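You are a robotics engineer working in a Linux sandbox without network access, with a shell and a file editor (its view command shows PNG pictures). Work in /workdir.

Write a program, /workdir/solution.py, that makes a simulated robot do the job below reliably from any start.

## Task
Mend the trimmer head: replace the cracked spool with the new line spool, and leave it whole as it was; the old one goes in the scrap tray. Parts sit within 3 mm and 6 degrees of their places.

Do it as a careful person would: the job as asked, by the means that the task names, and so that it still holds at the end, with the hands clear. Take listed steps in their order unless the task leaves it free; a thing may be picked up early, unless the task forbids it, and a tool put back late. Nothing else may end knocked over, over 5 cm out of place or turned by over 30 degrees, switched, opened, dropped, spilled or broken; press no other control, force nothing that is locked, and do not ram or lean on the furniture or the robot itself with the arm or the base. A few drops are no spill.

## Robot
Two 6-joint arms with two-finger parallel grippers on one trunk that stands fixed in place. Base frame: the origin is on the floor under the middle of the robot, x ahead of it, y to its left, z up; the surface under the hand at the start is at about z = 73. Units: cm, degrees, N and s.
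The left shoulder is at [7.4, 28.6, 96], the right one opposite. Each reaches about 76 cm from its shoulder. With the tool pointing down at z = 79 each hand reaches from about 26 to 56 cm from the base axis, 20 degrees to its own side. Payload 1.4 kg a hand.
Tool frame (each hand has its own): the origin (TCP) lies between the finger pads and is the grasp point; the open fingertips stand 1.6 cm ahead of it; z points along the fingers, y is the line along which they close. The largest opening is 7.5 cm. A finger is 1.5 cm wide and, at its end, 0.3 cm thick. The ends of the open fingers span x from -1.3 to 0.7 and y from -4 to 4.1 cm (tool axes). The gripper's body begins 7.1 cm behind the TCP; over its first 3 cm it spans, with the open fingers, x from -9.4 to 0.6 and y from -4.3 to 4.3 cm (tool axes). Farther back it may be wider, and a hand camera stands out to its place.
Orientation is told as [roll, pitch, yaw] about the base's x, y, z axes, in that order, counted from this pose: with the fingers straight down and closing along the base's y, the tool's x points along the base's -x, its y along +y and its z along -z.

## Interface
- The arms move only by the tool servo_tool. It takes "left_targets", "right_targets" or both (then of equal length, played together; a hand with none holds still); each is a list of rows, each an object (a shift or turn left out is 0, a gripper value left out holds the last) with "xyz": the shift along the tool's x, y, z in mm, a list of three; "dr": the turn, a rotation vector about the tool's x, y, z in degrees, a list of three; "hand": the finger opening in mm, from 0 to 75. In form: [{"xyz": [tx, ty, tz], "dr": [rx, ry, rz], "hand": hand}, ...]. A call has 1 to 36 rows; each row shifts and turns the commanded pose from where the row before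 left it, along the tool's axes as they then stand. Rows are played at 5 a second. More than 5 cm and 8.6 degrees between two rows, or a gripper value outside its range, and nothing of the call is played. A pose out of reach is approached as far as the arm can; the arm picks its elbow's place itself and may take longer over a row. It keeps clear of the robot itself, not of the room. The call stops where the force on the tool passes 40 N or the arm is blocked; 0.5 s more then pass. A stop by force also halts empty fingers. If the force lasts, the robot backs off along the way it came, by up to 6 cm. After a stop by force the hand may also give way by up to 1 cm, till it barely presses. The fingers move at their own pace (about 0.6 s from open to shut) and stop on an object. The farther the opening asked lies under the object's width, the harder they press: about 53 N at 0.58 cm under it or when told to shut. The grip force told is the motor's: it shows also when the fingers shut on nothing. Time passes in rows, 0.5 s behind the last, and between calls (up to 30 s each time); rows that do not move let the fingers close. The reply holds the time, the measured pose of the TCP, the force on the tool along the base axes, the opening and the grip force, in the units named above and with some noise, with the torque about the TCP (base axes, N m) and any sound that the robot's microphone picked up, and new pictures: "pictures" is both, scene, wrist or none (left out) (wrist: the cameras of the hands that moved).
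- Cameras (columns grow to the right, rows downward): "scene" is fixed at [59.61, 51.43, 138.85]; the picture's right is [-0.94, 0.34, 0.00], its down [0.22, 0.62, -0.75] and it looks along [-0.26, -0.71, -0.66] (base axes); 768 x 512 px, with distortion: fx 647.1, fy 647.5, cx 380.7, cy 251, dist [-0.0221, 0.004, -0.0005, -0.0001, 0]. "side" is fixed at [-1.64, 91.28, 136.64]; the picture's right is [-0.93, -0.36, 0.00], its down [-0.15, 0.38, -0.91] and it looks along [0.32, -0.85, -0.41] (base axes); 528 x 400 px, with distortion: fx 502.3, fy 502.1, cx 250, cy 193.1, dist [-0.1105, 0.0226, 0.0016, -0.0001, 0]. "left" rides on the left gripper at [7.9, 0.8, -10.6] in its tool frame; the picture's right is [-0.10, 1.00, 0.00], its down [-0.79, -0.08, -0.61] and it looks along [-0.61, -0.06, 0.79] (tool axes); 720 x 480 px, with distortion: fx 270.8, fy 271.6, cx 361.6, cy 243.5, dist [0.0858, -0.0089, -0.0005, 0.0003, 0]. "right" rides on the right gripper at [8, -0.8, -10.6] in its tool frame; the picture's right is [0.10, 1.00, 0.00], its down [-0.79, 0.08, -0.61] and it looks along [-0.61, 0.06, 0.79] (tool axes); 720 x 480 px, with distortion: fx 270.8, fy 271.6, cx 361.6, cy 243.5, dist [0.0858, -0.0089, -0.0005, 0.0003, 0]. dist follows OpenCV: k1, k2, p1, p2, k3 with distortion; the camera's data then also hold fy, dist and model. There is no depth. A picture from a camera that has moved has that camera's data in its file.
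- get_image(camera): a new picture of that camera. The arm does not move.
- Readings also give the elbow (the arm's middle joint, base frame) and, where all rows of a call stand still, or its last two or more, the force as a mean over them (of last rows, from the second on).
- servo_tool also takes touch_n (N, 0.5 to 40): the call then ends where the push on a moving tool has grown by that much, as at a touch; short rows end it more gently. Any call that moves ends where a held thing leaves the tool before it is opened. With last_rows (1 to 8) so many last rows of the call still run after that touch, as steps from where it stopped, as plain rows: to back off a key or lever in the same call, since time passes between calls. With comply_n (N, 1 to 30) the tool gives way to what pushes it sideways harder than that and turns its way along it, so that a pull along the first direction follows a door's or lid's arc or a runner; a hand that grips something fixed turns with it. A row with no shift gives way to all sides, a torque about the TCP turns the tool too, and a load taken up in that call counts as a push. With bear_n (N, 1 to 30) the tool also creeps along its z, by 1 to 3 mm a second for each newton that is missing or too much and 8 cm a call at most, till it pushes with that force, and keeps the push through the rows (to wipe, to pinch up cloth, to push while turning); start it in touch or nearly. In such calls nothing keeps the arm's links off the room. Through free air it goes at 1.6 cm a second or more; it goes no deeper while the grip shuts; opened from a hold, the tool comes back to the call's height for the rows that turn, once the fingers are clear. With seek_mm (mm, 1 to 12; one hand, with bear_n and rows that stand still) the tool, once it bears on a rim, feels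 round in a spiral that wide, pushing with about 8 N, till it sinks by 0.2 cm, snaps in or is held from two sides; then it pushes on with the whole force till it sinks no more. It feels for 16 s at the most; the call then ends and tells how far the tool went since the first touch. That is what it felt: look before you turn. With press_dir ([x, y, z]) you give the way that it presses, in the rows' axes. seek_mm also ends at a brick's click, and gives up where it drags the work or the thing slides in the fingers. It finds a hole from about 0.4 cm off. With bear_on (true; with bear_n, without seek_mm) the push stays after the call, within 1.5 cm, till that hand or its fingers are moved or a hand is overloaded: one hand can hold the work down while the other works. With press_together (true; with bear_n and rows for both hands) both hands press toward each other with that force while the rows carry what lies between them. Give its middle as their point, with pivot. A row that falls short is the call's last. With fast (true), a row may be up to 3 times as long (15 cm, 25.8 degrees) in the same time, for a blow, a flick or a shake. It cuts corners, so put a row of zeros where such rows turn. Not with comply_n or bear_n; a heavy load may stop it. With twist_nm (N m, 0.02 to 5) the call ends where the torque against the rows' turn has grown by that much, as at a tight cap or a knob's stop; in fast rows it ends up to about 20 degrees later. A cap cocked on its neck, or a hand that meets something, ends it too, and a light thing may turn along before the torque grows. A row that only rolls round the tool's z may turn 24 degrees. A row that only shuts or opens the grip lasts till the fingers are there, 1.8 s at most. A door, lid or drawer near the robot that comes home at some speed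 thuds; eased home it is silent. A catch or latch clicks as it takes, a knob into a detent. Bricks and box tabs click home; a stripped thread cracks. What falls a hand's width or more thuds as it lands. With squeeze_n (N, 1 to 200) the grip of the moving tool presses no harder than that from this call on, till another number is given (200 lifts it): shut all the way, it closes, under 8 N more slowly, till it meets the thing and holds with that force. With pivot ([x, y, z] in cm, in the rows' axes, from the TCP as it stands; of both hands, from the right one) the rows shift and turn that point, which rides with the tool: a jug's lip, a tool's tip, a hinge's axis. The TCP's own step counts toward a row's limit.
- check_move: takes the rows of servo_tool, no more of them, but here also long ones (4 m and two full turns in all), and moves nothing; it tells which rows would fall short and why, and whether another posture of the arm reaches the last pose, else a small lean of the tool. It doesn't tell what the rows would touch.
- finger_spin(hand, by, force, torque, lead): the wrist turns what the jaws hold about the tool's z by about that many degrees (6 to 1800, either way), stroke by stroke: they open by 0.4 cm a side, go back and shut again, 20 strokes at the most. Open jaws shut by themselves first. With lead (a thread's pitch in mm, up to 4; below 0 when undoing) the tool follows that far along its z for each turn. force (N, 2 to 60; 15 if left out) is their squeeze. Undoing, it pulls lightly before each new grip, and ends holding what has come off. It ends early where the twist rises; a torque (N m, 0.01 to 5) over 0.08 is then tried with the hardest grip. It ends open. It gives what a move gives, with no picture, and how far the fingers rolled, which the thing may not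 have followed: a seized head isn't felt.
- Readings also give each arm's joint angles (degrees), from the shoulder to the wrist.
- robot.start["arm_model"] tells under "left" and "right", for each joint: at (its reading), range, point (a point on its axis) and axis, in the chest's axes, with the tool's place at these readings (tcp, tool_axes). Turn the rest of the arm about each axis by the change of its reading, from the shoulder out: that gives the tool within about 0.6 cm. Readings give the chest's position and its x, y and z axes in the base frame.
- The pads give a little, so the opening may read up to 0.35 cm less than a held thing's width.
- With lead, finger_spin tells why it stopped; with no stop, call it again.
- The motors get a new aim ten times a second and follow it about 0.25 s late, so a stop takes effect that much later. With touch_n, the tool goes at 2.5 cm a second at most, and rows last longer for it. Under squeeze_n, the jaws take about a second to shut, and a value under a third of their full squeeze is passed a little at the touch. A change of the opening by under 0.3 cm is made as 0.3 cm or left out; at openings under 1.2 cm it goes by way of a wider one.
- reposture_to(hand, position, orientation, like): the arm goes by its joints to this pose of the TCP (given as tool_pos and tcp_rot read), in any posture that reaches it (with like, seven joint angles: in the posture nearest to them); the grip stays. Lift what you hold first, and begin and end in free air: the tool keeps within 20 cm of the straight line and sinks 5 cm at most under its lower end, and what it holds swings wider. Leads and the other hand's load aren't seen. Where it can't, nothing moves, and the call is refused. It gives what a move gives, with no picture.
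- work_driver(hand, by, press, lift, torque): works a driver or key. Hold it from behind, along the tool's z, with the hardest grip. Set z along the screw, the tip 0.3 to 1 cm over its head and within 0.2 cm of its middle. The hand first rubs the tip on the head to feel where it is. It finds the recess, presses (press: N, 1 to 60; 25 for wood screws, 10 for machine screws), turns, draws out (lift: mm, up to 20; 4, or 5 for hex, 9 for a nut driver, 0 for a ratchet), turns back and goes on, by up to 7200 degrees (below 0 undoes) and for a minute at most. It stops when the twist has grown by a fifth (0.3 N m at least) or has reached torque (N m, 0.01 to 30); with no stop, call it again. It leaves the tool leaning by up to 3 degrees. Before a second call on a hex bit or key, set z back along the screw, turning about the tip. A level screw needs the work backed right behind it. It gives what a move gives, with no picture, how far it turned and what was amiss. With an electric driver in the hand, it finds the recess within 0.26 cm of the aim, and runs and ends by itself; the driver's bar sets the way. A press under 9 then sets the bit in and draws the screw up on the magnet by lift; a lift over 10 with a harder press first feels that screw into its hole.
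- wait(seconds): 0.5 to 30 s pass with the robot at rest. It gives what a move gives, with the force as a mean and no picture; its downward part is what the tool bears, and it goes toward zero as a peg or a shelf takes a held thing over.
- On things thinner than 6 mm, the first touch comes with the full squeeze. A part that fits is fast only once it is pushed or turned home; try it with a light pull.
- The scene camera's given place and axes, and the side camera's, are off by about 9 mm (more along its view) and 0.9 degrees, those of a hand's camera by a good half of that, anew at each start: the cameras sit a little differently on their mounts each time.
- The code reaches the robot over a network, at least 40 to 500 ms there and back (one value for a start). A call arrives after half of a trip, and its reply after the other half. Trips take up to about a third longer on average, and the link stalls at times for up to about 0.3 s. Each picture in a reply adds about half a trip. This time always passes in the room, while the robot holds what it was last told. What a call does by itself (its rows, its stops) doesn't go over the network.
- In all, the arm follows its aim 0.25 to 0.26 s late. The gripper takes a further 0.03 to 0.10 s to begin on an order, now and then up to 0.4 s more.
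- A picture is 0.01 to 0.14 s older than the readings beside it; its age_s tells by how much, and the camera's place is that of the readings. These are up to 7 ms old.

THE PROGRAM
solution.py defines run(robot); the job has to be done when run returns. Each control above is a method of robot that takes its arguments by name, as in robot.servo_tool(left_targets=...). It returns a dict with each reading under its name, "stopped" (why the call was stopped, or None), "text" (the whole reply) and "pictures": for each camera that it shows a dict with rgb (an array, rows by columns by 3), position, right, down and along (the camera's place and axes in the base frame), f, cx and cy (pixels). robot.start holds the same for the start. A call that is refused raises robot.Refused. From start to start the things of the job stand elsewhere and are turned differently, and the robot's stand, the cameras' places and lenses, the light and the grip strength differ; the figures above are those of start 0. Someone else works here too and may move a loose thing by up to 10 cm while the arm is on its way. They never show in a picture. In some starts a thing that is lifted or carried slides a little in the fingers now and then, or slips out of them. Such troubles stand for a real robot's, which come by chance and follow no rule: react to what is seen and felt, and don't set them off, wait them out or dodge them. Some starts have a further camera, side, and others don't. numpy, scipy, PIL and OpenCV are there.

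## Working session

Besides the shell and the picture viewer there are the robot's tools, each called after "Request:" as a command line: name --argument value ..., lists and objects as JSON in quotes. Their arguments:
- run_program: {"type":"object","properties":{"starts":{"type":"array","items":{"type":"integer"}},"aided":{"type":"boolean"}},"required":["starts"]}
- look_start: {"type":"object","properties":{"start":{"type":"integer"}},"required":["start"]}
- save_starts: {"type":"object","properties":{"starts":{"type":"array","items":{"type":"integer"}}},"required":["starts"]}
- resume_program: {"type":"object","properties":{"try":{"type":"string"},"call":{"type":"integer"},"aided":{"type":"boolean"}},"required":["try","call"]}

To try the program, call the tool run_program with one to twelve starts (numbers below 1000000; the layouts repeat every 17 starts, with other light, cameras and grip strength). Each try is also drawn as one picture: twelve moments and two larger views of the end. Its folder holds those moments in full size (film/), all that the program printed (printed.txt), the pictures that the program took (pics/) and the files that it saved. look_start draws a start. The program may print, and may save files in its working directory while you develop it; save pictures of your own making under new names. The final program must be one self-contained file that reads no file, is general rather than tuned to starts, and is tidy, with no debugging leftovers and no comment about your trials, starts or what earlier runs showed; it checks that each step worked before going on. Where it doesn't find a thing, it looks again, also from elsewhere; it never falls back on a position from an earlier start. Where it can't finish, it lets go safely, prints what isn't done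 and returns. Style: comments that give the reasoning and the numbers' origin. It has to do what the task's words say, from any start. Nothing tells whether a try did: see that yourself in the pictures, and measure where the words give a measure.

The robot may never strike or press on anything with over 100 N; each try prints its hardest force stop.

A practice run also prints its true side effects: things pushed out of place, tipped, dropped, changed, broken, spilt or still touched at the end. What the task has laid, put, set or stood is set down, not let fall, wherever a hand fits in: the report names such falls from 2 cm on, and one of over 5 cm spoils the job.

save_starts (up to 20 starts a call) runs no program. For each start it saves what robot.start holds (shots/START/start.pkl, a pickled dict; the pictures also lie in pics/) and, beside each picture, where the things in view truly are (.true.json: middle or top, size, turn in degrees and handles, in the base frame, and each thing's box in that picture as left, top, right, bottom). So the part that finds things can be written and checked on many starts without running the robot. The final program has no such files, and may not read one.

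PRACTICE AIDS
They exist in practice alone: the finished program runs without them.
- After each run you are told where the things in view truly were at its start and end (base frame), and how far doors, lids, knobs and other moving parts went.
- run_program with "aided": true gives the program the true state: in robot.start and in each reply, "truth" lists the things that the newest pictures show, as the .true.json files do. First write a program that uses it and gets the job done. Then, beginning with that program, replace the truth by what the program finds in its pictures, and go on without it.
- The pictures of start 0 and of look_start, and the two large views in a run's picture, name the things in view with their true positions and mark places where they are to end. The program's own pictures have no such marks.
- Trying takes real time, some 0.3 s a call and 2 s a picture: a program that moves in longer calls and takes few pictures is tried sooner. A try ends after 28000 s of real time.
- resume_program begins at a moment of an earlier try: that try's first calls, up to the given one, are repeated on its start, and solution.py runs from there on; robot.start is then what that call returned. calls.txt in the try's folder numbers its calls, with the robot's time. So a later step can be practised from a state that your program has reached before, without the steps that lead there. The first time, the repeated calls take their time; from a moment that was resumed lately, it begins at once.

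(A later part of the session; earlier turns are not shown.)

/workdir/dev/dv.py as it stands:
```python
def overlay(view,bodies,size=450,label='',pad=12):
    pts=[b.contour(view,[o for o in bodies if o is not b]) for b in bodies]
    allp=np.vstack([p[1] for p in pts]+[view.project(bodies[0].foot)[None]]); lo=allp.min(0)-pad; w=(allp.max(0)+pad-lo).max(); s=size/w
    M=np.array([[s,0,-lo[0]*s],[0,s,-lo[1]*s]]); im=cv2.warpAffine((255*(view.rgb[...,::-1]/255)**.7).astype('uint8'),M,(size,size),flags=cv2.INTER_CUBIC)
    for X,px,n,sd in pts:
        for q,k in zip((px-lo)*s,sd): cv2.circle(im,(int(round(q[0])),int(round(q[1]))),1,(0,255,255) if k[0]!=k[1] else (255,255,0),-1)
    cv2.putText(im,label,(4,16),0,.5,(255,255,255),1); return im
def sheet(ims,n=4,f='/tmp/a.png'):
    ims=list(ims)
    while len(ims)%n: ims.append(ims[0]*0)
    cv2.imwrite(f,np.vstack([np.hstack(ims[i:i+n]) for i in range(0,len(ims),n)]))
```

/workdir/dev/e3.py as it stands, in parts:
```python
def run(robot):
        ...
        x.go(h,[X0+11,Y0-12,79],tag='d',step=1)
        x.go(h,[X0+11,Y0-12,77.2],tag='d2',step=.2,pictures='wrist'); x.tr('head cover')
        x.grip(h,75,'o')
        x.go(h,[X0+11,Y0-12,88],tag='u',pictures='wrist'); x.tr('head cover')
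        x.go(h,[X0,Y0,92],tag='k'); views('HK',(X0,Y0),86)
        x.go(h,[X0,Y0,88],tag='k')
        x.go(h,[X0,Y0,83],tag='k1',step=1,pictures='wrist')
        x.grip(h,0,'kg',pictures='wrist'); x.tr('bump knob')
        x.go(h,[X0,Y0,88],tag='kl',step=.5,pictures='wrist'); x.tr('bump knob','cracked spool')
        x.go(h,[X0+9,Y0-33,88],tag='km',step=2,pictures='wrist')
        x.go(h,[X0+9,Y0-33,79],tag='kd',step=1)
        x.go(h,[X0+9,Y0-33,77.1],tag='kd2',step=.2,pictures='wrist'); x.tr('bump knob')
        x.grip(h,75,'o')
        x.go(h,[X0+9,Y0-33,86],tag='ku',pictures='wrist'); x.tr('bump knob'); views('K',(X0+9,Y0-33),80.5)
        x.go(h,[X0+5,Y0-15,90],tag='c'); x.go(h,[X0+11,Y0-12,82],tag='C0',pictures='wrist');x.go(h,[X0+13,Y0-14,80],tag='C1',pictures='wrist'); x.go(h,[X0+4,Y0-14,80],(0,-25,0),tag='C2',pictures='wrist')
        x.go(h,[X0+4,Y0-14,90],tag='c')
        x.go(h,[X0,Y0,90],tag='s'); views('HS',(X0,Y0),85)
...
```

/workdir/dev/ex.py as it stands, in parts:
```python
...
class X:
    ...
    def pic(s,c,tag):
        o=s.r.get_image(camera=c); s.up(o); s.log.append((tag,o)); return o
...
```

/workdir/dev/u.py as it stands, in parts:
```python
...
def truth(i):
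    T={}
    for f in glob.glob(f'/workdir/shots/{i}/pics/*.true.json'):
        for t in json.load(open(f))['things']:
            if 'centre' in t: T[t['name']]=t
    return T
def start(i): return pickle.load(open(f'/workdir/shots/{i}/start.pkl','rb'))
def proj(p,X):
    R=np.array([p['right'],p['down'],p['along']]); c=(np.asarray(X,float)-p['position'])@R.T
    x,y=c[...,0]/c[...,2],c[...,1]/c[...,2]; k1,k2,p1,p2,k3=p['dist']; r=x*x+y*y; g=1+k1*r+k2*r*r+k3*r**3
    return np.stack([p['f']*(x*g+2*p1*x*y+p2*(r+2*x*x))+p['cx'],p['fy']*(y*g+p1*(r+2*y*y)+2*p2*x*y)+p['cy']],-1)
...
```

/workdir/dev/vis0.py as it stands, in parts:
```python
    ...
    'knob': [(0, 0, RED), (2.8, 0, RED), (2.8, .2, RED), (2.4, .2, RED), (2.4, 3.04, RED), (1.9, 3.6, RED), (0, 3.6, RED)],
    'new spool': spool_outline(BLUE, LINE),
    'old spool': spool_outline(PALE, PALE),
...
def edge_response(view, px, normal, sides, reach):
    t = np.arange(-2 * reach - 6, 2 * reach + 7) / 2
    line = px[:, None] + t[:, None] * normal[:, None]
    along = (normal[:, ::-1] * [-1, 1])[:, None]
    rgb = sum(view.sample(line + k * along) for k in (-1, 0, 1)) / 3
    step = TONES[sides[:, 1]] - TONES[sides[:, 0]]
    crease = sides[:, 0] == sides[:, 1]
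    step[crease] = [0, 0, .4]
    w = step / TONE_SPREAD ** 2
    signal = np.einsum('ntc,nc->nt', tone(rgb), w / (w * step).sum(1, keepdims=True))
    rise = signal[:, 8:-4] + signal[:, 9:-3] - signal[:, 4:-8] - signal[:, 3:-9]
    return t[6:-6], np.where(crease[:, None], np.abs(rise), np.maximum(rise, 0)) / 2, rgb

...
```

```bash
cd /workdir/dev; cat > p1_vision.py <<'E'
import cv2
import numpy as np
from scipy.spatial.transform import Rotation

# ---------------------------------------------------------------- the things

UP = np.array([0., 0., 1.])
BOARD_Z = 74.2  # the bench at about 73 plus the 1.2 cm board; refined from the head's foot
TRAY_HALF = np.array([7.5, 6.25])
TRAY_RIM, TRAY_FLOOR = 2.8, 0.4

WOOD, GREEN, RED, BLUE, LINE, PALE, GREY, BLACK, STEEL, FINGER, HIDDEN = range(11)
TONES = np.array([[0, 0, 0], [-.35, .03, -.15], [.7, -.2, -.2], [-.55, -.7, -.2], [.6, .35, -.45],
                  [-.17, -.22, .2], [-.2, -.33, -.3], [-.16, -.25, -1.], [-.18, -.25, .2], [0, 0, -.7]])
TONE_SPREAD = np.array([.08, .08, .4])
LOOKS_LIKE = np.array([WOOD, GREEN, RED, BLUE, RED, GREY, GREY, GREY, GREY])


def spool_outline(body, line):
    return [(.94, 0, body), (4, 0, body), (4, .35, body), (3.8, .35, line), (3.8, 2.1, body), (4, 2.1, body),
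            (4, 2.37, body), (1.57, 2.37, body), (1.57, 4.1, body), (.94, 4.1, body), (.94, 0, body)]


OUTLINES = {name: np.array(line, float) for name, line in {
    'housing': [(0, 0, GREY), (6.8, 0, GREY), (6.8, 1.36, GREY), (6.55, 1.67, GREY), (2, 1.67, BLACK),
                (2, 3.02, BLACK), (5.05, 3.02, BLACK), (5.05, 5.3, BLACK), (4.6, 5.3, BLACK), (4.6, 6.4, BLACK),
                (4.4, 6.4, BLACK), (4.4, 3.35, BLACK), (.83, 3.35, BLACK), (.83, 5.95, STEEL), (0, 5.95, STEEL)],
    'cover': [(4.8, 0, GREEN), (5.1, 0, GREEN), (5.1, 1.12, GREEN), (4.95, 1.33, GREEN), (2.88, 1.33, GREEN),
              (2.88, 2.7, GREEN), (2.47, 2.7, GREEN), (2.47, 1.1, GREEN), (4.8, 1.1, GREEN), (4.8, 0, GREEN)],
    'knob': [(0, 0, RED), (2.8, 0, RED), (2.8, .2, RED), (2.4, .2, RED), (2.4, 3.04, RED), (1.9, 3.6, RED),
             (0, 3.6, RED)],
    'new spool': spool_outline(BLUE, LINE),
    'cracked spool': spool_outline(PALE, PALE)}.items()}
SEAT = {'housing': 0., 'cracked spool': 3.42, 'new spool': 3.42, 'knob': 5.8, 'cover': 5.4}

# The silhouette of a fingertip as the hand's camera sees it (tool axes, y counted from the pad).
FINGERTIP = np.array([(-1.03, 0, 1.), (-.8, 0, 1.18), (-.61, 0, 1.42), (-.33, 0, 1.54), (-.04, 0, 1.6),
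                      (.33, 0, 1.54), (.66, .02, 1.5), (.66, .24, 1.48), (.63, .31, 1.3), (.62, .37, 1.07),
                      (.63, .45, .52), (.64, .53, .03), (.61, .62, -.36), (.6, .7, -.8), (.6, .81, -1.21)])
FINGER_ROOT = np.array([(.65, .9, -1.5), (-3.4, 0, -1.5), (.65, 0, -1.5), (.65, 3.5, -4.8), (-9.4, 0, -6.5),
                        (.65, 3.5, -7), (-4, 0, -7)])
SLAB_LOW, SLAB_HIGH = np.array([-7.5, -44., 83.5]), np.array([16.5, 44., 88.])


def unit(v):
    return v / np.linalg.norm(v, axis=-1, keepdims=True)


def angle(a, b):
    return np.degrees(np.arccos(np.clip(a @ b, -1, 1)))


def turn_onto(a, b):
    """The smallest rotation that takes direction a to direction b."""
    return Rotation.from_rotvec(np.cross(a, b) / np.sinc(angle(a, b) / 180)).as_matrix()


def about(axis, degrees):
    """Rotation matrices about one of the base's axes (0, 1, 2), for one angle or an array of them."""
    vectors = np.asarray(degrees, float)[..., None] * np.eye(3)[axis]
    return Rotation.from_rotvec(vectors.reshape(-1, 3), degrees=True).as_matrix().reshape(vectors.shape + (3,))


def frame_of(axis):
    x = unit(np.cross([0., 1., 0.] if abs(axis[1]) < .9 else [1., 0., 0.], axis))
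    return np.column_stack([x, np.cross(axis, x), axis])


def tone(rgb):
    log = np.log(rgb + 8.)
    return np.stack([log[..., 0] - log[..., 1], log[..., 1] - log[..., 2], np.log(rgb.mean(-1) + 8.)], -1)


def level_grid(step):
    """Points of the work area in front of the robot, as rows along y and columns along x."""
    return np.stack(np.meshgrid(np.arange(-15, 80, step), np.arange(-70, 75, step)), -1)


def at_height(xy, z):
    xy = np.asarray(xy, float)
    return np.concatenate([xy, np.full(xy.shape[:-1] + (1,), float(z))], -1)


# ---------------------------------------------------------------- seeing

class View:
    """A picture with its camera model."""

    def __init__(self, pic):
        self.rgb = np.asarray(pic['rgb'], np.float32)
        self.pos = np.array(pic['position'], float)
        self.axes = np.array([pic['right'], pic['down'], pic['along']], float)
        self.f = np.array([pic['f'], pic.get('fy', pic['f'])], float)
        self.centre = np.array([pic['cx'], pic['cy']], float)
        self.dist = np.array(pic.get('dist', np.zeros(5)), float)
        self.clear = np.ones(self.rgb.shape[:2], np.uint8)
        self.doubt = 1.  # degrees that the camera's axes may be off
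        self._colours = None

    def _warp(self, q):
        k1, k2, p1, p2, k3 = self.dist
        x, y = q[..., 0], q[..., 1]
        r = np.minimum(x * x + y * y, 3.)
        g = 1 + r * (k1 + r * (k2 + r * k3))
        return np.stack([x * g + 2 * p1 * x * y + p2 * (r + 2 * x * x),
                         y * g + p1 * (r + 2 * y * y) + 2 * p2 * x * y], -1)

    def project(self, points):
        c = (points - self.pos) @ self.axes.T
        return self._warp(c[..., :2] / np.maximum(c[..., 2:], 1e-3)) * self.f + self.centre

    def rays(self, px):
        seen = (px - self.centre) / self.f
        q = seen.copy()
        for _ in range(8):
            q += .85 * (seen - self._warp(q))
        return unit(np.concatenate([q, np.ones_like(q[..., :1])], -1) @ self.axes)

    def sample(self, px, image):
        px = np.clip(px, -9, 9999).astype(np.float32)
        return cv2.remap(image, px[..., 0], px[..., 1], cv2.INTER_LINEAR)

    def pixel(self, px, image):
        h, w = self.clear.shape
        i = np.rint(np.clip(px, 0, [w - 1, h - 1])).astype(int)
        return image[i[..., 1], i[..., 0]]

    def shows(self, px, points):
        """Which points lie in the picture, neither behind the fingers nor behind the shoulder slab."""
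        ray = points - self.pos + 1e-9
        near, far = (SLAB_LOW - 1 - self.pos) / ray, (SLAB_HIGH + [1, 1, 0] - self.pos) / ray
        enter, leave = np.minimum(near, far).max(-1), np.maximum(near, far).min(-1)
        inside = (px > 2).all(-1) & (px < np.array(self.clear.shape[::-1]) - 3).all(-1)
        return inside & (self.pixel(px, self.clear) > 0) & ~((enter < leave) & (enter < 1) & (leave > 0))

    def hide_fingers(self, tcp, R, opening):
        for side in (1, -1):
            for shape in (np.vstack([FINGERTIP, FINGER_ROOT[:3]]), FINGER_ROOT):
                px = self.project(tcp + (shape + [0, opening / 2, 0]) * [1, side, 1] @ R.T)
                cv2.fillConvexPoly(self.clear, cv2.convexHull(np.rint(px).astype(np.int32)), 0)
        self.clear[int(self.project(tcp + R @ [.65, 0, -4.])[1]):] = 0
        self.clear = cv2.erode(self.clear, np.ones((5, 5), np.uint8))

    def colours(self):
        """Colour classes, judged against the board's wood so that the camera's cast drops out."""
        if self._colours is None:
            tones = tone(cv2.GaussianBlur(self.rgb, (0, 0), 1.2))
            ground = at_height(level_grid(1.5)[15:-8, 12:52], BOARD_Z)
            px = self.project(ground)
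            t = self.pixel(px, tones)[self.shows(px, ground)]
            t = t[(np.abs(t[:, 0] - .6 * t[:, 1]) < .13) & (t[:, 2] > 3.7), :2]
            wood = np.array([.21, .35])
            if len(t) > 20:
                wood = t[np.argsort(t.sum(1))[int(.92 * len(t))]]
                for _ in range(6):
                    wood = np.median(t[np.linalg.norm(t - wood, axis=1) < .11], 0)
            u, v = tones[..., 0] - wood[0], tones[..., 1] - wood[1]
            warmth, redness = u + v, u - .6 * v
            self._colours = np.select(
                [(warmth < -.75) & (redness < .3), (redness > .27) & (warmth > -.3),
                 (redness < -.17) & (warmth > -.55), (warmth > -.17) & (np.abs(redness) < .12)],
                [BLUE, RED, GREEN, WOOD], GREY)
        return self._colours

    def colour_at(self, points):
        px = self.project(points)
        return np.where(self.shows(px, points), self.pixel(px, self.colours()), HIDDEN)


class Body:
    """One round part, or the housing with the parts seated in it: the middle of its foot and its axis."""

    def __init__(self, names, foot, axis=UP):
        self.names, self.foot, self.axis = list(names), np.array(foot, float), np.array(axis, float)
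        lines = [OUTLINES[n] + [0, SEAT[n] - SEAT[self.names[0]], 0] for n in self.names]
        self.faces = np.vstack([np.hstack([l[:-1, :2], l[1:, :2], l[:-1, 2:]]) for l in lines])
        self.radius, self.height = self.faces[:, :2].max(0)

    def copy(self):
        return Body(self.names, self.foot, self.axis)

    def cast(self, origin, rays):
        """Distance and colour at which each ray first meets one of the conical faces."""
        F = frame_of(self.axis)
        o, d = (origin - self.foot) @ F, (rays @ F)[..., None, :]
        r0, z0, r1, z1, colour = self.faces.T
        z1 = np.where(np.abs(z1 - z0) < 1e-3, z0 + 1e-3, z1)
        k = (r1 - r0) / (z1 - z0)
        m, n = r0 + k * (o[2] - z0), k * d[..., 2]
        a = d[..., 0] ** 2 + d[..., 1] ** 2 - n * n + 1e-12
        b = o[0] * d[..., 0] + o[1] * d[..., 1] - m * n
        disc = b * b - a * (o[0] ** 2 + o[1] ** 2 - m * m)
        root, best = np.sqrt(np.maximum(disc, 0)), np.full(a.shape, np.inf)
        for t in ((-b - root) / a, (-b + root) / a):
            s = (o[2] + t * d[..., 2] - z0) / (z1 - z0)
            best = np.minimum(best, np.where((disc > 0) & (t > 0) & (s >= 0) & (s <= 1), t, np.inf))
        depth = best.min(-1)
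        return depth, np.where(np.isfinite(depth), colour[best.argmin(-1)], WOOD).astype(int)

    def contour(self, view, others=()):
        """The visible edges: points, their pixels and normals, and the colour due on either side."""
        F = frame_of(self.axis)
        o = (view.pos - self.foot) @ F
        scale, off_axis = view.f[0] / np.linalg.norm(o), np.hypot(*o[:2])
        points, tangents = [], []
        for r, z, r1, z1, _ in self.faces:
            if r > 0:
                a = np.linspace(0, 2 * np.pi, int(np.clip(2 * r * scale, 24, 120)), endpoint=False)
                points.append(np.column_stack([r * np.cos(a), r * np.sin(a), z + 0 * a]))
                tangents.append(np.column_stack([-np.sin(a), np.cos(a), 0 * a]))
            if r == r1 and abs(z1 - z) > .9 and off_axis > r:  # a wall shows two straight flanks
                h = np.linspace(z, z1, int(3 * abs(z1 - z)) + 2)[1:-1]
                for a in np.arctan2(o[1], o[0]) + np.array([-1, 1]) * np.arccos(r / off_axis):
                    points.append(np.column_stack([r * np.cos(a) + 0 * h, r * np.sin(a) + 0 * h, h]))
                    tangents.append(np.tile(UP, (len(h), 1)))
        X = np.vstack(points) @ F.T + self.foot
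        px = view.project(X)
        normal = unit(view.project(X + .01 * np.vstack(tangents) @ F.T) - px + 1e-9)[:, ::-1] * [1, -1]
        spots = px[:, None] + np.array([-2.5, -.15, .15, 2.5])[:, None] * normal[:, None]
        rays = np.concatenate([view.rays(np.clip(spots, -50, 2 * view.centre + 50)), unit(X - view.pos)[:, None]], 1)
        depth, colour = self.cast(view.pos, rays)
        for other in others:
            d, c = other.cast(view.pos, rays)
            depth, colour = np.minimum(depth, d), np.where(d < depth, c, colour)
        keep = (depth[:, 4] > np.linalg.norm(X - view.pos, axis=1) - .04) & view.shows(spots, X[:, None]).all(1)
        keep &= (colour[:, 0] == colour[:, 1]) & (colour[:, 2] == colour[:, 3])
        return X[keep], px[keep], normal[keep], colour[keep][:, 1:3]


def edge_response(view, px, normal, sides, reach):
    """How much of the expected colour step there is along each normal, in half pixels up to reach."""
    t = np.arange(-2 * reach - 6, 2 * reach + 7) / 2
    line = px[:, None] + t[:, None] * normal[:, None]
    along = (normal[:, ::-1] * [-1, 1])[:, None]
    rgb = sum(view.sample(line + k * along, view.rgb) for k in (-1, 0, 1)) / 3
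    step = TONES[sides[:, 1]] - TONES[sides[:, 0]]
    crease = sides[:, 0] == sides[:, 1]  # only shading tells these, and it may go either way
    step[crease] = [0, 0, .4]
    w = step / TONE_SPREAD ** 2
    signal = np.einsum('ntc,nc->nt', tone(rgb), w / (w * step).sum(1, keepdims=True))
    rise = signal[:, 8:-4] + signal[:, 9:-3] - signal[:, 4:-8] - signal[:, 3:-9]
    return t[6:-6], np.where(crease[:, None], np.abs(rise), np.maximum(rise, 0)) / 2, rgb


def find_edges(view, px, normal, sides, reach):
    """Offset in pixels of the real edge along each normal, and the weight that it deserves."""
    t, response, rgb = edge_response(view, px, normal, sides, reach)
    rows = np.arange(len(px))
    response = response * ((response >= np.roll(response, 1, 1)) & (response >= np.roll(response, -1, 1)))
    response[:, [0, -1]] = 0
    i = (response * np.exp(-(t / reach) ** 2)).argmax(1)
    # The fraction of a pixel comes from the mix of channels that best ignores shading on both sides.
    local = rgb[rows[:, None], i[:, None] + np.arange(13)].astype(float)
    A, B = local[:, 1:3].mean(1), local[:, 10:12].mean(1)
    cov = 9 * np.eye(3) + .05 * (A[:, :, None] * A[:, None] + B[:, :, None] * B[:, None])
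    signal = np.einsum('ntc,nc->nt', local, np.linalg.solve(cov, (B - A)[..., None])[..., 0])
    slope = np.maximum(signal[:, 2:] - signal[:, :-2], 0) ** 2 + 1e-12
    offset = t[i] + (slope * (np.arange(11) - 5) / 2).sum(1) / slope.sum(1)
    return offset, np.clip((response[rows, i] - .1) / .3, 0, 1) * np.where(sides[:, 0] == sides[:, 1], .3, 1)


def edge_jacobian(view, X, px, normal, moves):
    return np.column_stack([((view.project(X + 1e-3 * m) - px) * normal).sum(1) / 1e-3 for m in moves])


def robust_step(J, offset, weight, slack, prior, gone):
    """Least squares that lets go of edges over slack pixels off. Neighbouring edge points err
    together, so each counts as if it were good to 1.5 px only."""
    move = np.zeros(J.shape[1])
    for _ in range(6):
        w = weight / (1 + ((offset - J @ move) / slack) ** 2) / 1.5 ** 2
        move = np.linalg.solve(J.T @ (J * w[:, None]) + prior, J.T @ (w * offset) - prior @ gone)
    return move


def slide(view, body, others, reach):
    """Shifts the body by up to reach pixels to where its whole outline meets the most edges."""
    X, px, normal, sides = body.contour(view, others)
    if len(X) < 20:
        return
    t, response, _ = edge_response(view, px, normal, sides, 2 * reach)
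    response = np.minimum(response, .7) * np.where(sides[:, 0] == sides[:, 1], .3, 1)[:, None]
    sight = X.mean(0) - view.pos
    across = np.arange(-reach, reach + .1) / view.f[0]
    grid = np.stack(np.meshgrid(across, across, np.linspace(-.006, .006, 7) * reach), -1).reshape(-1, 3)
    grid = grid @ frame_of(unit(sight)).T * np.linalg.norm(sight)
    shift = grid @ edge_jacobian(view, X, px, normal, np.eye(3)).T
    i = np.clip(np.rint(2 * (shift - t[0])), 0, len(t) - 1).astype(int)
    body.foot = body.foot + grid[response[np.arange(len(X)), i].sum(1).argmax()]


def fit(view, body, others=(), shift=1., tilt=4., reach=10):
    """Moves the body onto its edges in the picture. shift (cm) and tilt (degrees) say how far off it
    may be. Returns the share of its outline that was found within a pixel."""
    prior = np.diag(1 / np.r_[np.broadcast_to(shift, 3), np.radians([tilt, tilt])] ** 2)
    foot, axis = body.foot.copy(), body.axis.copy()
    if reach:
        slide(view, body, others, reach)
    for span, slack in ((5, 2.), (4, 1.2), (3, .8), (2, .5), (2, .5)):
        X, px, normal, sides = body.contour(view, others)
        if len(X) < 20:
            return 0.
        offset, weight = find_edges(view, px, normal, sides, span)
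        F = frame_of(body.axis)[:, :2]
        J = edge_jacobian(view, X, px, normal, [*np.eye(3), *(np.cross(e, X - body.foot) for e in F.T)])
        move = robust_step(J, offset, weight, slack, prior, np.r_[body.foot - foot, np.cross(axis, body.axis) @ F])
        body.foot = body.foot + move[:3]
        body.axis = Rotation.from_rotvec(F @ move[3:]).apply(body.axis)
    border = sides[:, 0] != sides[:, 1]
    return ((weight > .3) & (np.abs(offset - J @ move) < 1))[border].sum() / max(border.sum(), 40)


def colour_match(view, body, others=()):
    """The share of the body's visible surface that has the colour it should have, and the share of
    the body that is in view."""
    middle = body.foot + body.axis * body.height / 2
    g = np.linspace(-1, 1, 31) * np.hypot(body.radius, body.height / 2)
    points = middle + np.stack(np.meshgrid(g, g, [0]), -1).reshape(-1, 3) @ frame_of(unit(middle - view.pos)).T
    rays = unit(points - view.pos)
    depth, due = body.cast(view.pos, rays)
    seen, on_body = view.colour_at(points), np.isfinite(depth)
    visible = on_body & (seen != HIDDEN)
    for other in others:
        visible &= other.cast(view.pos, rays)[0] > depth
    return (seen == LOOKS_LIKE[due])[visible].sum() / max(visible.sum(), 10), visible.sum() / max(on_body.sum(), 1)


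def ring(middle, radius, count=48):
    a = np.linspace(0, 2 * np.pi, count, endpoint=False)
    return middle + radius * np.column_stack([np.cos(a), np.sin(a), 0 * a])


def likely_places(view, names, z, count=3):
    """Feet of the discs of the right colour and size that the picture shows for a body standing at z."""
    body = Body(names, [0, 0, z])
    colours, radius, height = {
        'cover': ((GREEN, RED), 5.1, 1.3), 'knob': ((RED,), 2.5, 2.), 'new spool': ((BLUE,), 4., 2.4),
        'cracked spool': ((GREY,), 4., 2.4)}.get(names[-1] if names[-1] == 'cover' or len(names) == 1 else '',
                                                 ((GREY, BLUE, RED), 6.8, 1.7))
    if names[-1] == 'cover':
        height = body.height - 1.4 - .9 * ('knob' in names)
    step = .4
    grid = level_grid(step)
    seen = view.colour_at(at_height(grid, z + height))

    def share(mask, inner, outer):
        r = np.hypot(*np.meshgrid(*[np.arange(-outer // step, outer // step + 1) * step] * 2))
        kernel = ((r >= inner) & (r <= outer)).astype(np.float32)
        total = np.maximum(cv2.filter2D((seen != HIDDEN).astype(np.float32), -1, kernel), .6 * kernel.sum())
        return cv2.filter2D(mask.astype(np.float32), -1, kernel) / total

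    mine = np.isin(seen, colours)
    inside = share(mine, 0, radius)
    score = inside - share(mine, radius + .5, radius + 2) + .5 * share(seen == WOOD, body.radius + 1, body.radius + 4)
    score[inside < .4] = 0
    places = []
    while len(places) < count and score.max() > .5:
        xy = grid.reshape(-1, 2)[score.argmax()]
        places.append(at_height(xy, z))
        score[np.linalg.norm(grid - xy, axis=-1) < radius] = 0
    return places


def find_tray(view, z, others=(), near=None):
    """(score, middle, yaw) of the best rim-sized rectangle that is grey inside and has wood around."""
    step = .25
    grid = level_grid(step)
    seen = view.colour_at(at_height(grid, z + TRAY_RIM))
    window = np.ones(grid.shape[:2], bool) if near is None else np.linalg.norm(grid - near, axis=-1) < 26
    window &= seen != HIDDEN
    for other in others:
        rays = unit(at_height(grid[window], z + TRAY_RIM) - view.pos)
        close = np.linalg.norm(np.cross(rays, other.foot - view.pos), axis=1) < other.radius + other.height
        hidden = np.zeros(len(rays), bool)
        hidden[close] = np.isfinite(other.cast(view.pos, rays[close])[0])
        window[window] = ~hidden
    wood, grey = ((seen == WOOD) & window).astype(np.float32), ((seen != WOOD) & window).astype(np.float32)
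    offsets = np.stack(np.meshgrid(*[np.arange(-48, 49) * step] * 2), -1)

    def best_at(yaw):
        # Signed distance from a rim with corners rounded by 1.3 cm.
        q = np.abs(offsets @ about(2, yaw)[:2, :2]) - TRAY_HALF + 1.3
        d = np.linalg.norm(np.maximum(q, 0), axis=-1) + np.minimum(q.max(-1), 0) - 1.3
        outside, inside = (d > 0) & (d < 1.2), (d < 0) & (d > -1.2)
        for_wood = outside / outside.sum() - inside / inside.sum() - 2 * (d < -1.2) / (d < -1.2).sum()
        score = cv2.filter2D(wood, -1, for_wood.astype(np.float32))
        score[cv2.filter2D(grey, -1, ((d < 0) / (d < 0).sum()).astype(np.float32)) < .25] = 0
        return score.max(), grid.reshape(-1, 2)[score.argmax()], yaw

    coarse = max((best_at(yaw) for yaw in range(-90, 90, 15)), key=lambda found: found[0])
    return max((best_at(coarse[2] + yaw) for yaw in range(-9, 10, 3)), key=lambda found: found[0])


def finger_shift(view, tcp, R, opening):
    """Where the fingertips show in the picture against where they should (tool axes), and how well."""
    k = np.arange(0, len(FINGERTIP) - 1, 1 / 3) + 1 / 6
    along = np.diff(FINGERTIP, axis=0)[k.astype(int)]
    points = FINGERTIP[k.astype(int)] + (k % 1)[:, None] * along + [0, opening / 2, 0]
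    points, along = np.vstack([points, points * [1, -1, 1]]) @ R.T, np.vstack([along, along * [-1, 1, -1]]) @ R.T
    roll = np.cross(view.axes[2], points)
    sides = np.tile([FINGER, WOOD], (len(points), 1))

    def outline(shift):
        X = tcp + points + shift[:3] + shift[3] * roll
        px = view.project(X)
        return X, px, unit(view.project(X + .01 * along) - px)[:, ::-1] * [1, -1]

    # The mount is off by about 5 mm, so a search over 2 cm covers it.
    light = cv2.GaussianBlur(tone(view.rgb)[..., 2], (0, 0), .8)
    across = np.arange(-2, 2.01, .1)
    grid = np.stack(np.meshgrid(across, across, np.arange(-2, 2.1, .25)), -1).reshape(-1, 3) @ view.axes
    px, normal = view.project(tcp + points[::2] + grid[:, None]), outline(np.zeros(4))[2][::2]
    contrast = view.sample(px + 1.5 * normal, light) - view.sample(px - 1.5 * normal, light)
    shift = np.r_[grid[np.clip(contrast, -.1, .3).mean(1).argmax()], 0]
    for span, slack in ((4, 1.5), (3, .8), (2, .5), (2, .5)):
        X, px, normal = outline(shift)
        offset, weight = find_edges(view, px, normal, sides, span)
        J = edge_jacobian(view, X, px, normal, [*np.eye(3), roll])
        move = robust_step(J, offset, weight, slack, np.diag([1, 1, 1, 1e4]), shift)
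        shift = shift + move
    return shift[:3] @ R, np.mean((weight > .3) & (np.abs(offset - J @ move) < .8))
E
cat > t4.py <<'E'
from p1_vision import *
from u import start,truth
import time,sys
np.set_printoptions(precision=1,suppress=True,linewidth=170)
exec(open('dv.py').read())
def pose(o,h): return np.array(o[h+'_tool_pos']),Rotation.from_euler('xyz',o[h+'_tcp_rot'],degrees=True).as_matrix()@np.diag([-1,1,-1.])
import pickle
rec=[];t0=time.time()
for i in range(57):
    d=start(i);T=truth(i)
    for c,p in d['pictures'].items():
        v=View(p);hand=c in('left','right')
        if hand:
            t,R=pose(d,c); s,q=finger_shift(v,t,R,7.5); v.pos-=R@s; v.hide_fingers(t,R,7.5)
        got=[]
        for names,k in ((['housing','cracked spool','knob','cover'],'trimmer head'),(['new spool'],'new line spool')):
            for pl in likely_places(v,names,74.2):
                b=Body(names,pl); q=fit(v,b,shift=3 if hand else (3,3,.3),tilt=5 if hand else 1,reach=12 if hand else 6)
                m,vis=colour_match(v,b); rg=v.colour_at(ring(b.foot,b.radius+2)); w=(rg==WOOD).sum()/max((rg!=HIDDEN).sum(),1)
                if hand: E=turn_onto(b.axis,UP); f=t+E@(b.foot-t)
                else: f=b.foot
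                rec.append((i,c,k,np.linalg.norm(f[:2]-T[k]['centre'][:2]),f[2]-74.2,angle(b.axis,UP),q,m,vis,w))
                if q>.4 and m>.6 and w>.2: got.append(b)
        s,xy,yaw=find_tray(v,74.2,got); rec.append((i,c,'tray',np.linalg.norm(xy-T['scrap tray']['centre'][:2]),(yaw-T['scrap tray']['yaw']+90)%180-90,0,s,0,0,0))
pickle.dump(rec,open('/tmp/rec.pkl','wb')); print((time.time()-t0)/57)
E
python3 t4.py; cat > t5.py <<'E'
import pickle,numpy as np
np.set_printoptions(precision=2,suppress=True,linewidth=170)
rec=pickle.load(open('/tmp/rec.pkl','rb'))
for k in ('trimmer head','new line spool','tray'):
    for cams in (('scene','side'),('left','right')):
        A=np.array([r[3:] for r in rec if r[2]==k and r[1] in cams]); ok=A[:,0]<7
        print(k,cams,ok.sum(),(~ok).sum()); print(np.percentile(A[ok],[5,50,95],axis=0))
        B=A[~ok]; print(' false:',B[np.argsort(-B[:,3]*(B[:,4]+.1)*(B[:,6]+.2))[:3]])
E
python3 t5.py
```

```text
2.4685210345084205
trimmer head ('scene', 'side') 166 60
[[ 0.36 -0.28  0.05  0.06  0.13  0.69  0.48]
 [ 1.75 -0.    0.27  0.77  0.87  1.    0.77]
 [ 5.94  0.3   1.06  1.    0.94  1.    1.  ]]
 false: [[33.72  0.02  0.13  0.21  0.64  1.    0.27]
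 [35.42 -0.    0.06  0.2   0.6   1.    0.29]
 [30.   -0.    0.05  0.21  0.6   1.    0.25]]
trimmer head ('left', 'right') 130 18
[[ 0.28 -2.06  0.61  0.04  0.14  0.59  0.52]
 [ 0.78 -0.27  2.37  0.85  0.95  0.96  0.78]
 [ 4.73  0.09  5.3   0.93  0.97  1.    0.9 ]]
 false: [[21.69 -0.27  1.68  0.33  0.81  0.58  0.27]
 [29.44  2.84  1.97  0.26  0.81  0.59  0.29]
 [22.74  0.65  0.85  0.27  0.79  0.65  0.28]]
new line spool ('scene', 'side') 136 10
[[ 0.38 -0.1   0.01  0.08  0.3   1.    0.48]
 [ 1.63 -0.01  0.1   0.77  0.82  1.    0.73]
 [ 5.05  0.09  0.5   1.    0.91  1.    1.  ]]
 false: [[ 7.58  0.06  0.45  0.98  0.86  1.    0.73]
 [ 7.69 -0.    0.48  0.98  0.85  1.    0.73]
 [ 7.12 -0.01  0.08  0.57  0.74  1.    0.  ]]
new line spool ('left', 'right') 181 7
[[ 0.35 -1.03  0.29  0.05  0.36  0.7   0.66]
 [ 1.33 -0.03  1.71  0.99  0.88  1.    0.75]
 [ 3.68  1.09  5.29  1.    0.92  1.    1.  ]]
 false: [[10.6   2.34  4.69  0.47  0.77  1.    0.65]
 [10.68  2.57  5.26  0.47  0.77  1.    0.62]
 [10.95  2.28  5.43  0.48  0.77  1.    0.58]]
tray ('scene', 'side') 98 16
[[  0.38 -88.     0.     0.33   0.     0.     0.  ]
 [  1.21  -1.     0.     0.61   0.     0.     0.  ]
 [  4.46   2.     0.     0.85   0.     0.     0.  ]]
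 false: [[ 81.21 -89.     0.     0.49   0.     0.     0.  ]
 [ 43.46 -89.     0.     0.49   0.     0.     0.  ]
 [ 73.89  89.     0.     0.49   0.     0.     0.  ]]
tray ('left', 'right') 87 27
[[  0.4  -88.7    0.     0.31   0.     0.     0.  ]
 [  2.31  -1.     0.     0.45   0.     0.     0.  ]
 [  5.42  34.6    0.     0.65   0.     0.     0.  ]]
 false: [[ 69.16 -86.     0.     0.51   0.     0.     0.  ]
 [ 66.6  -86.     0.     0.5    0.     0.     0.  ]
 [ 22.72 -56.     0.     0.44   0.     0.     0.  ]]
```

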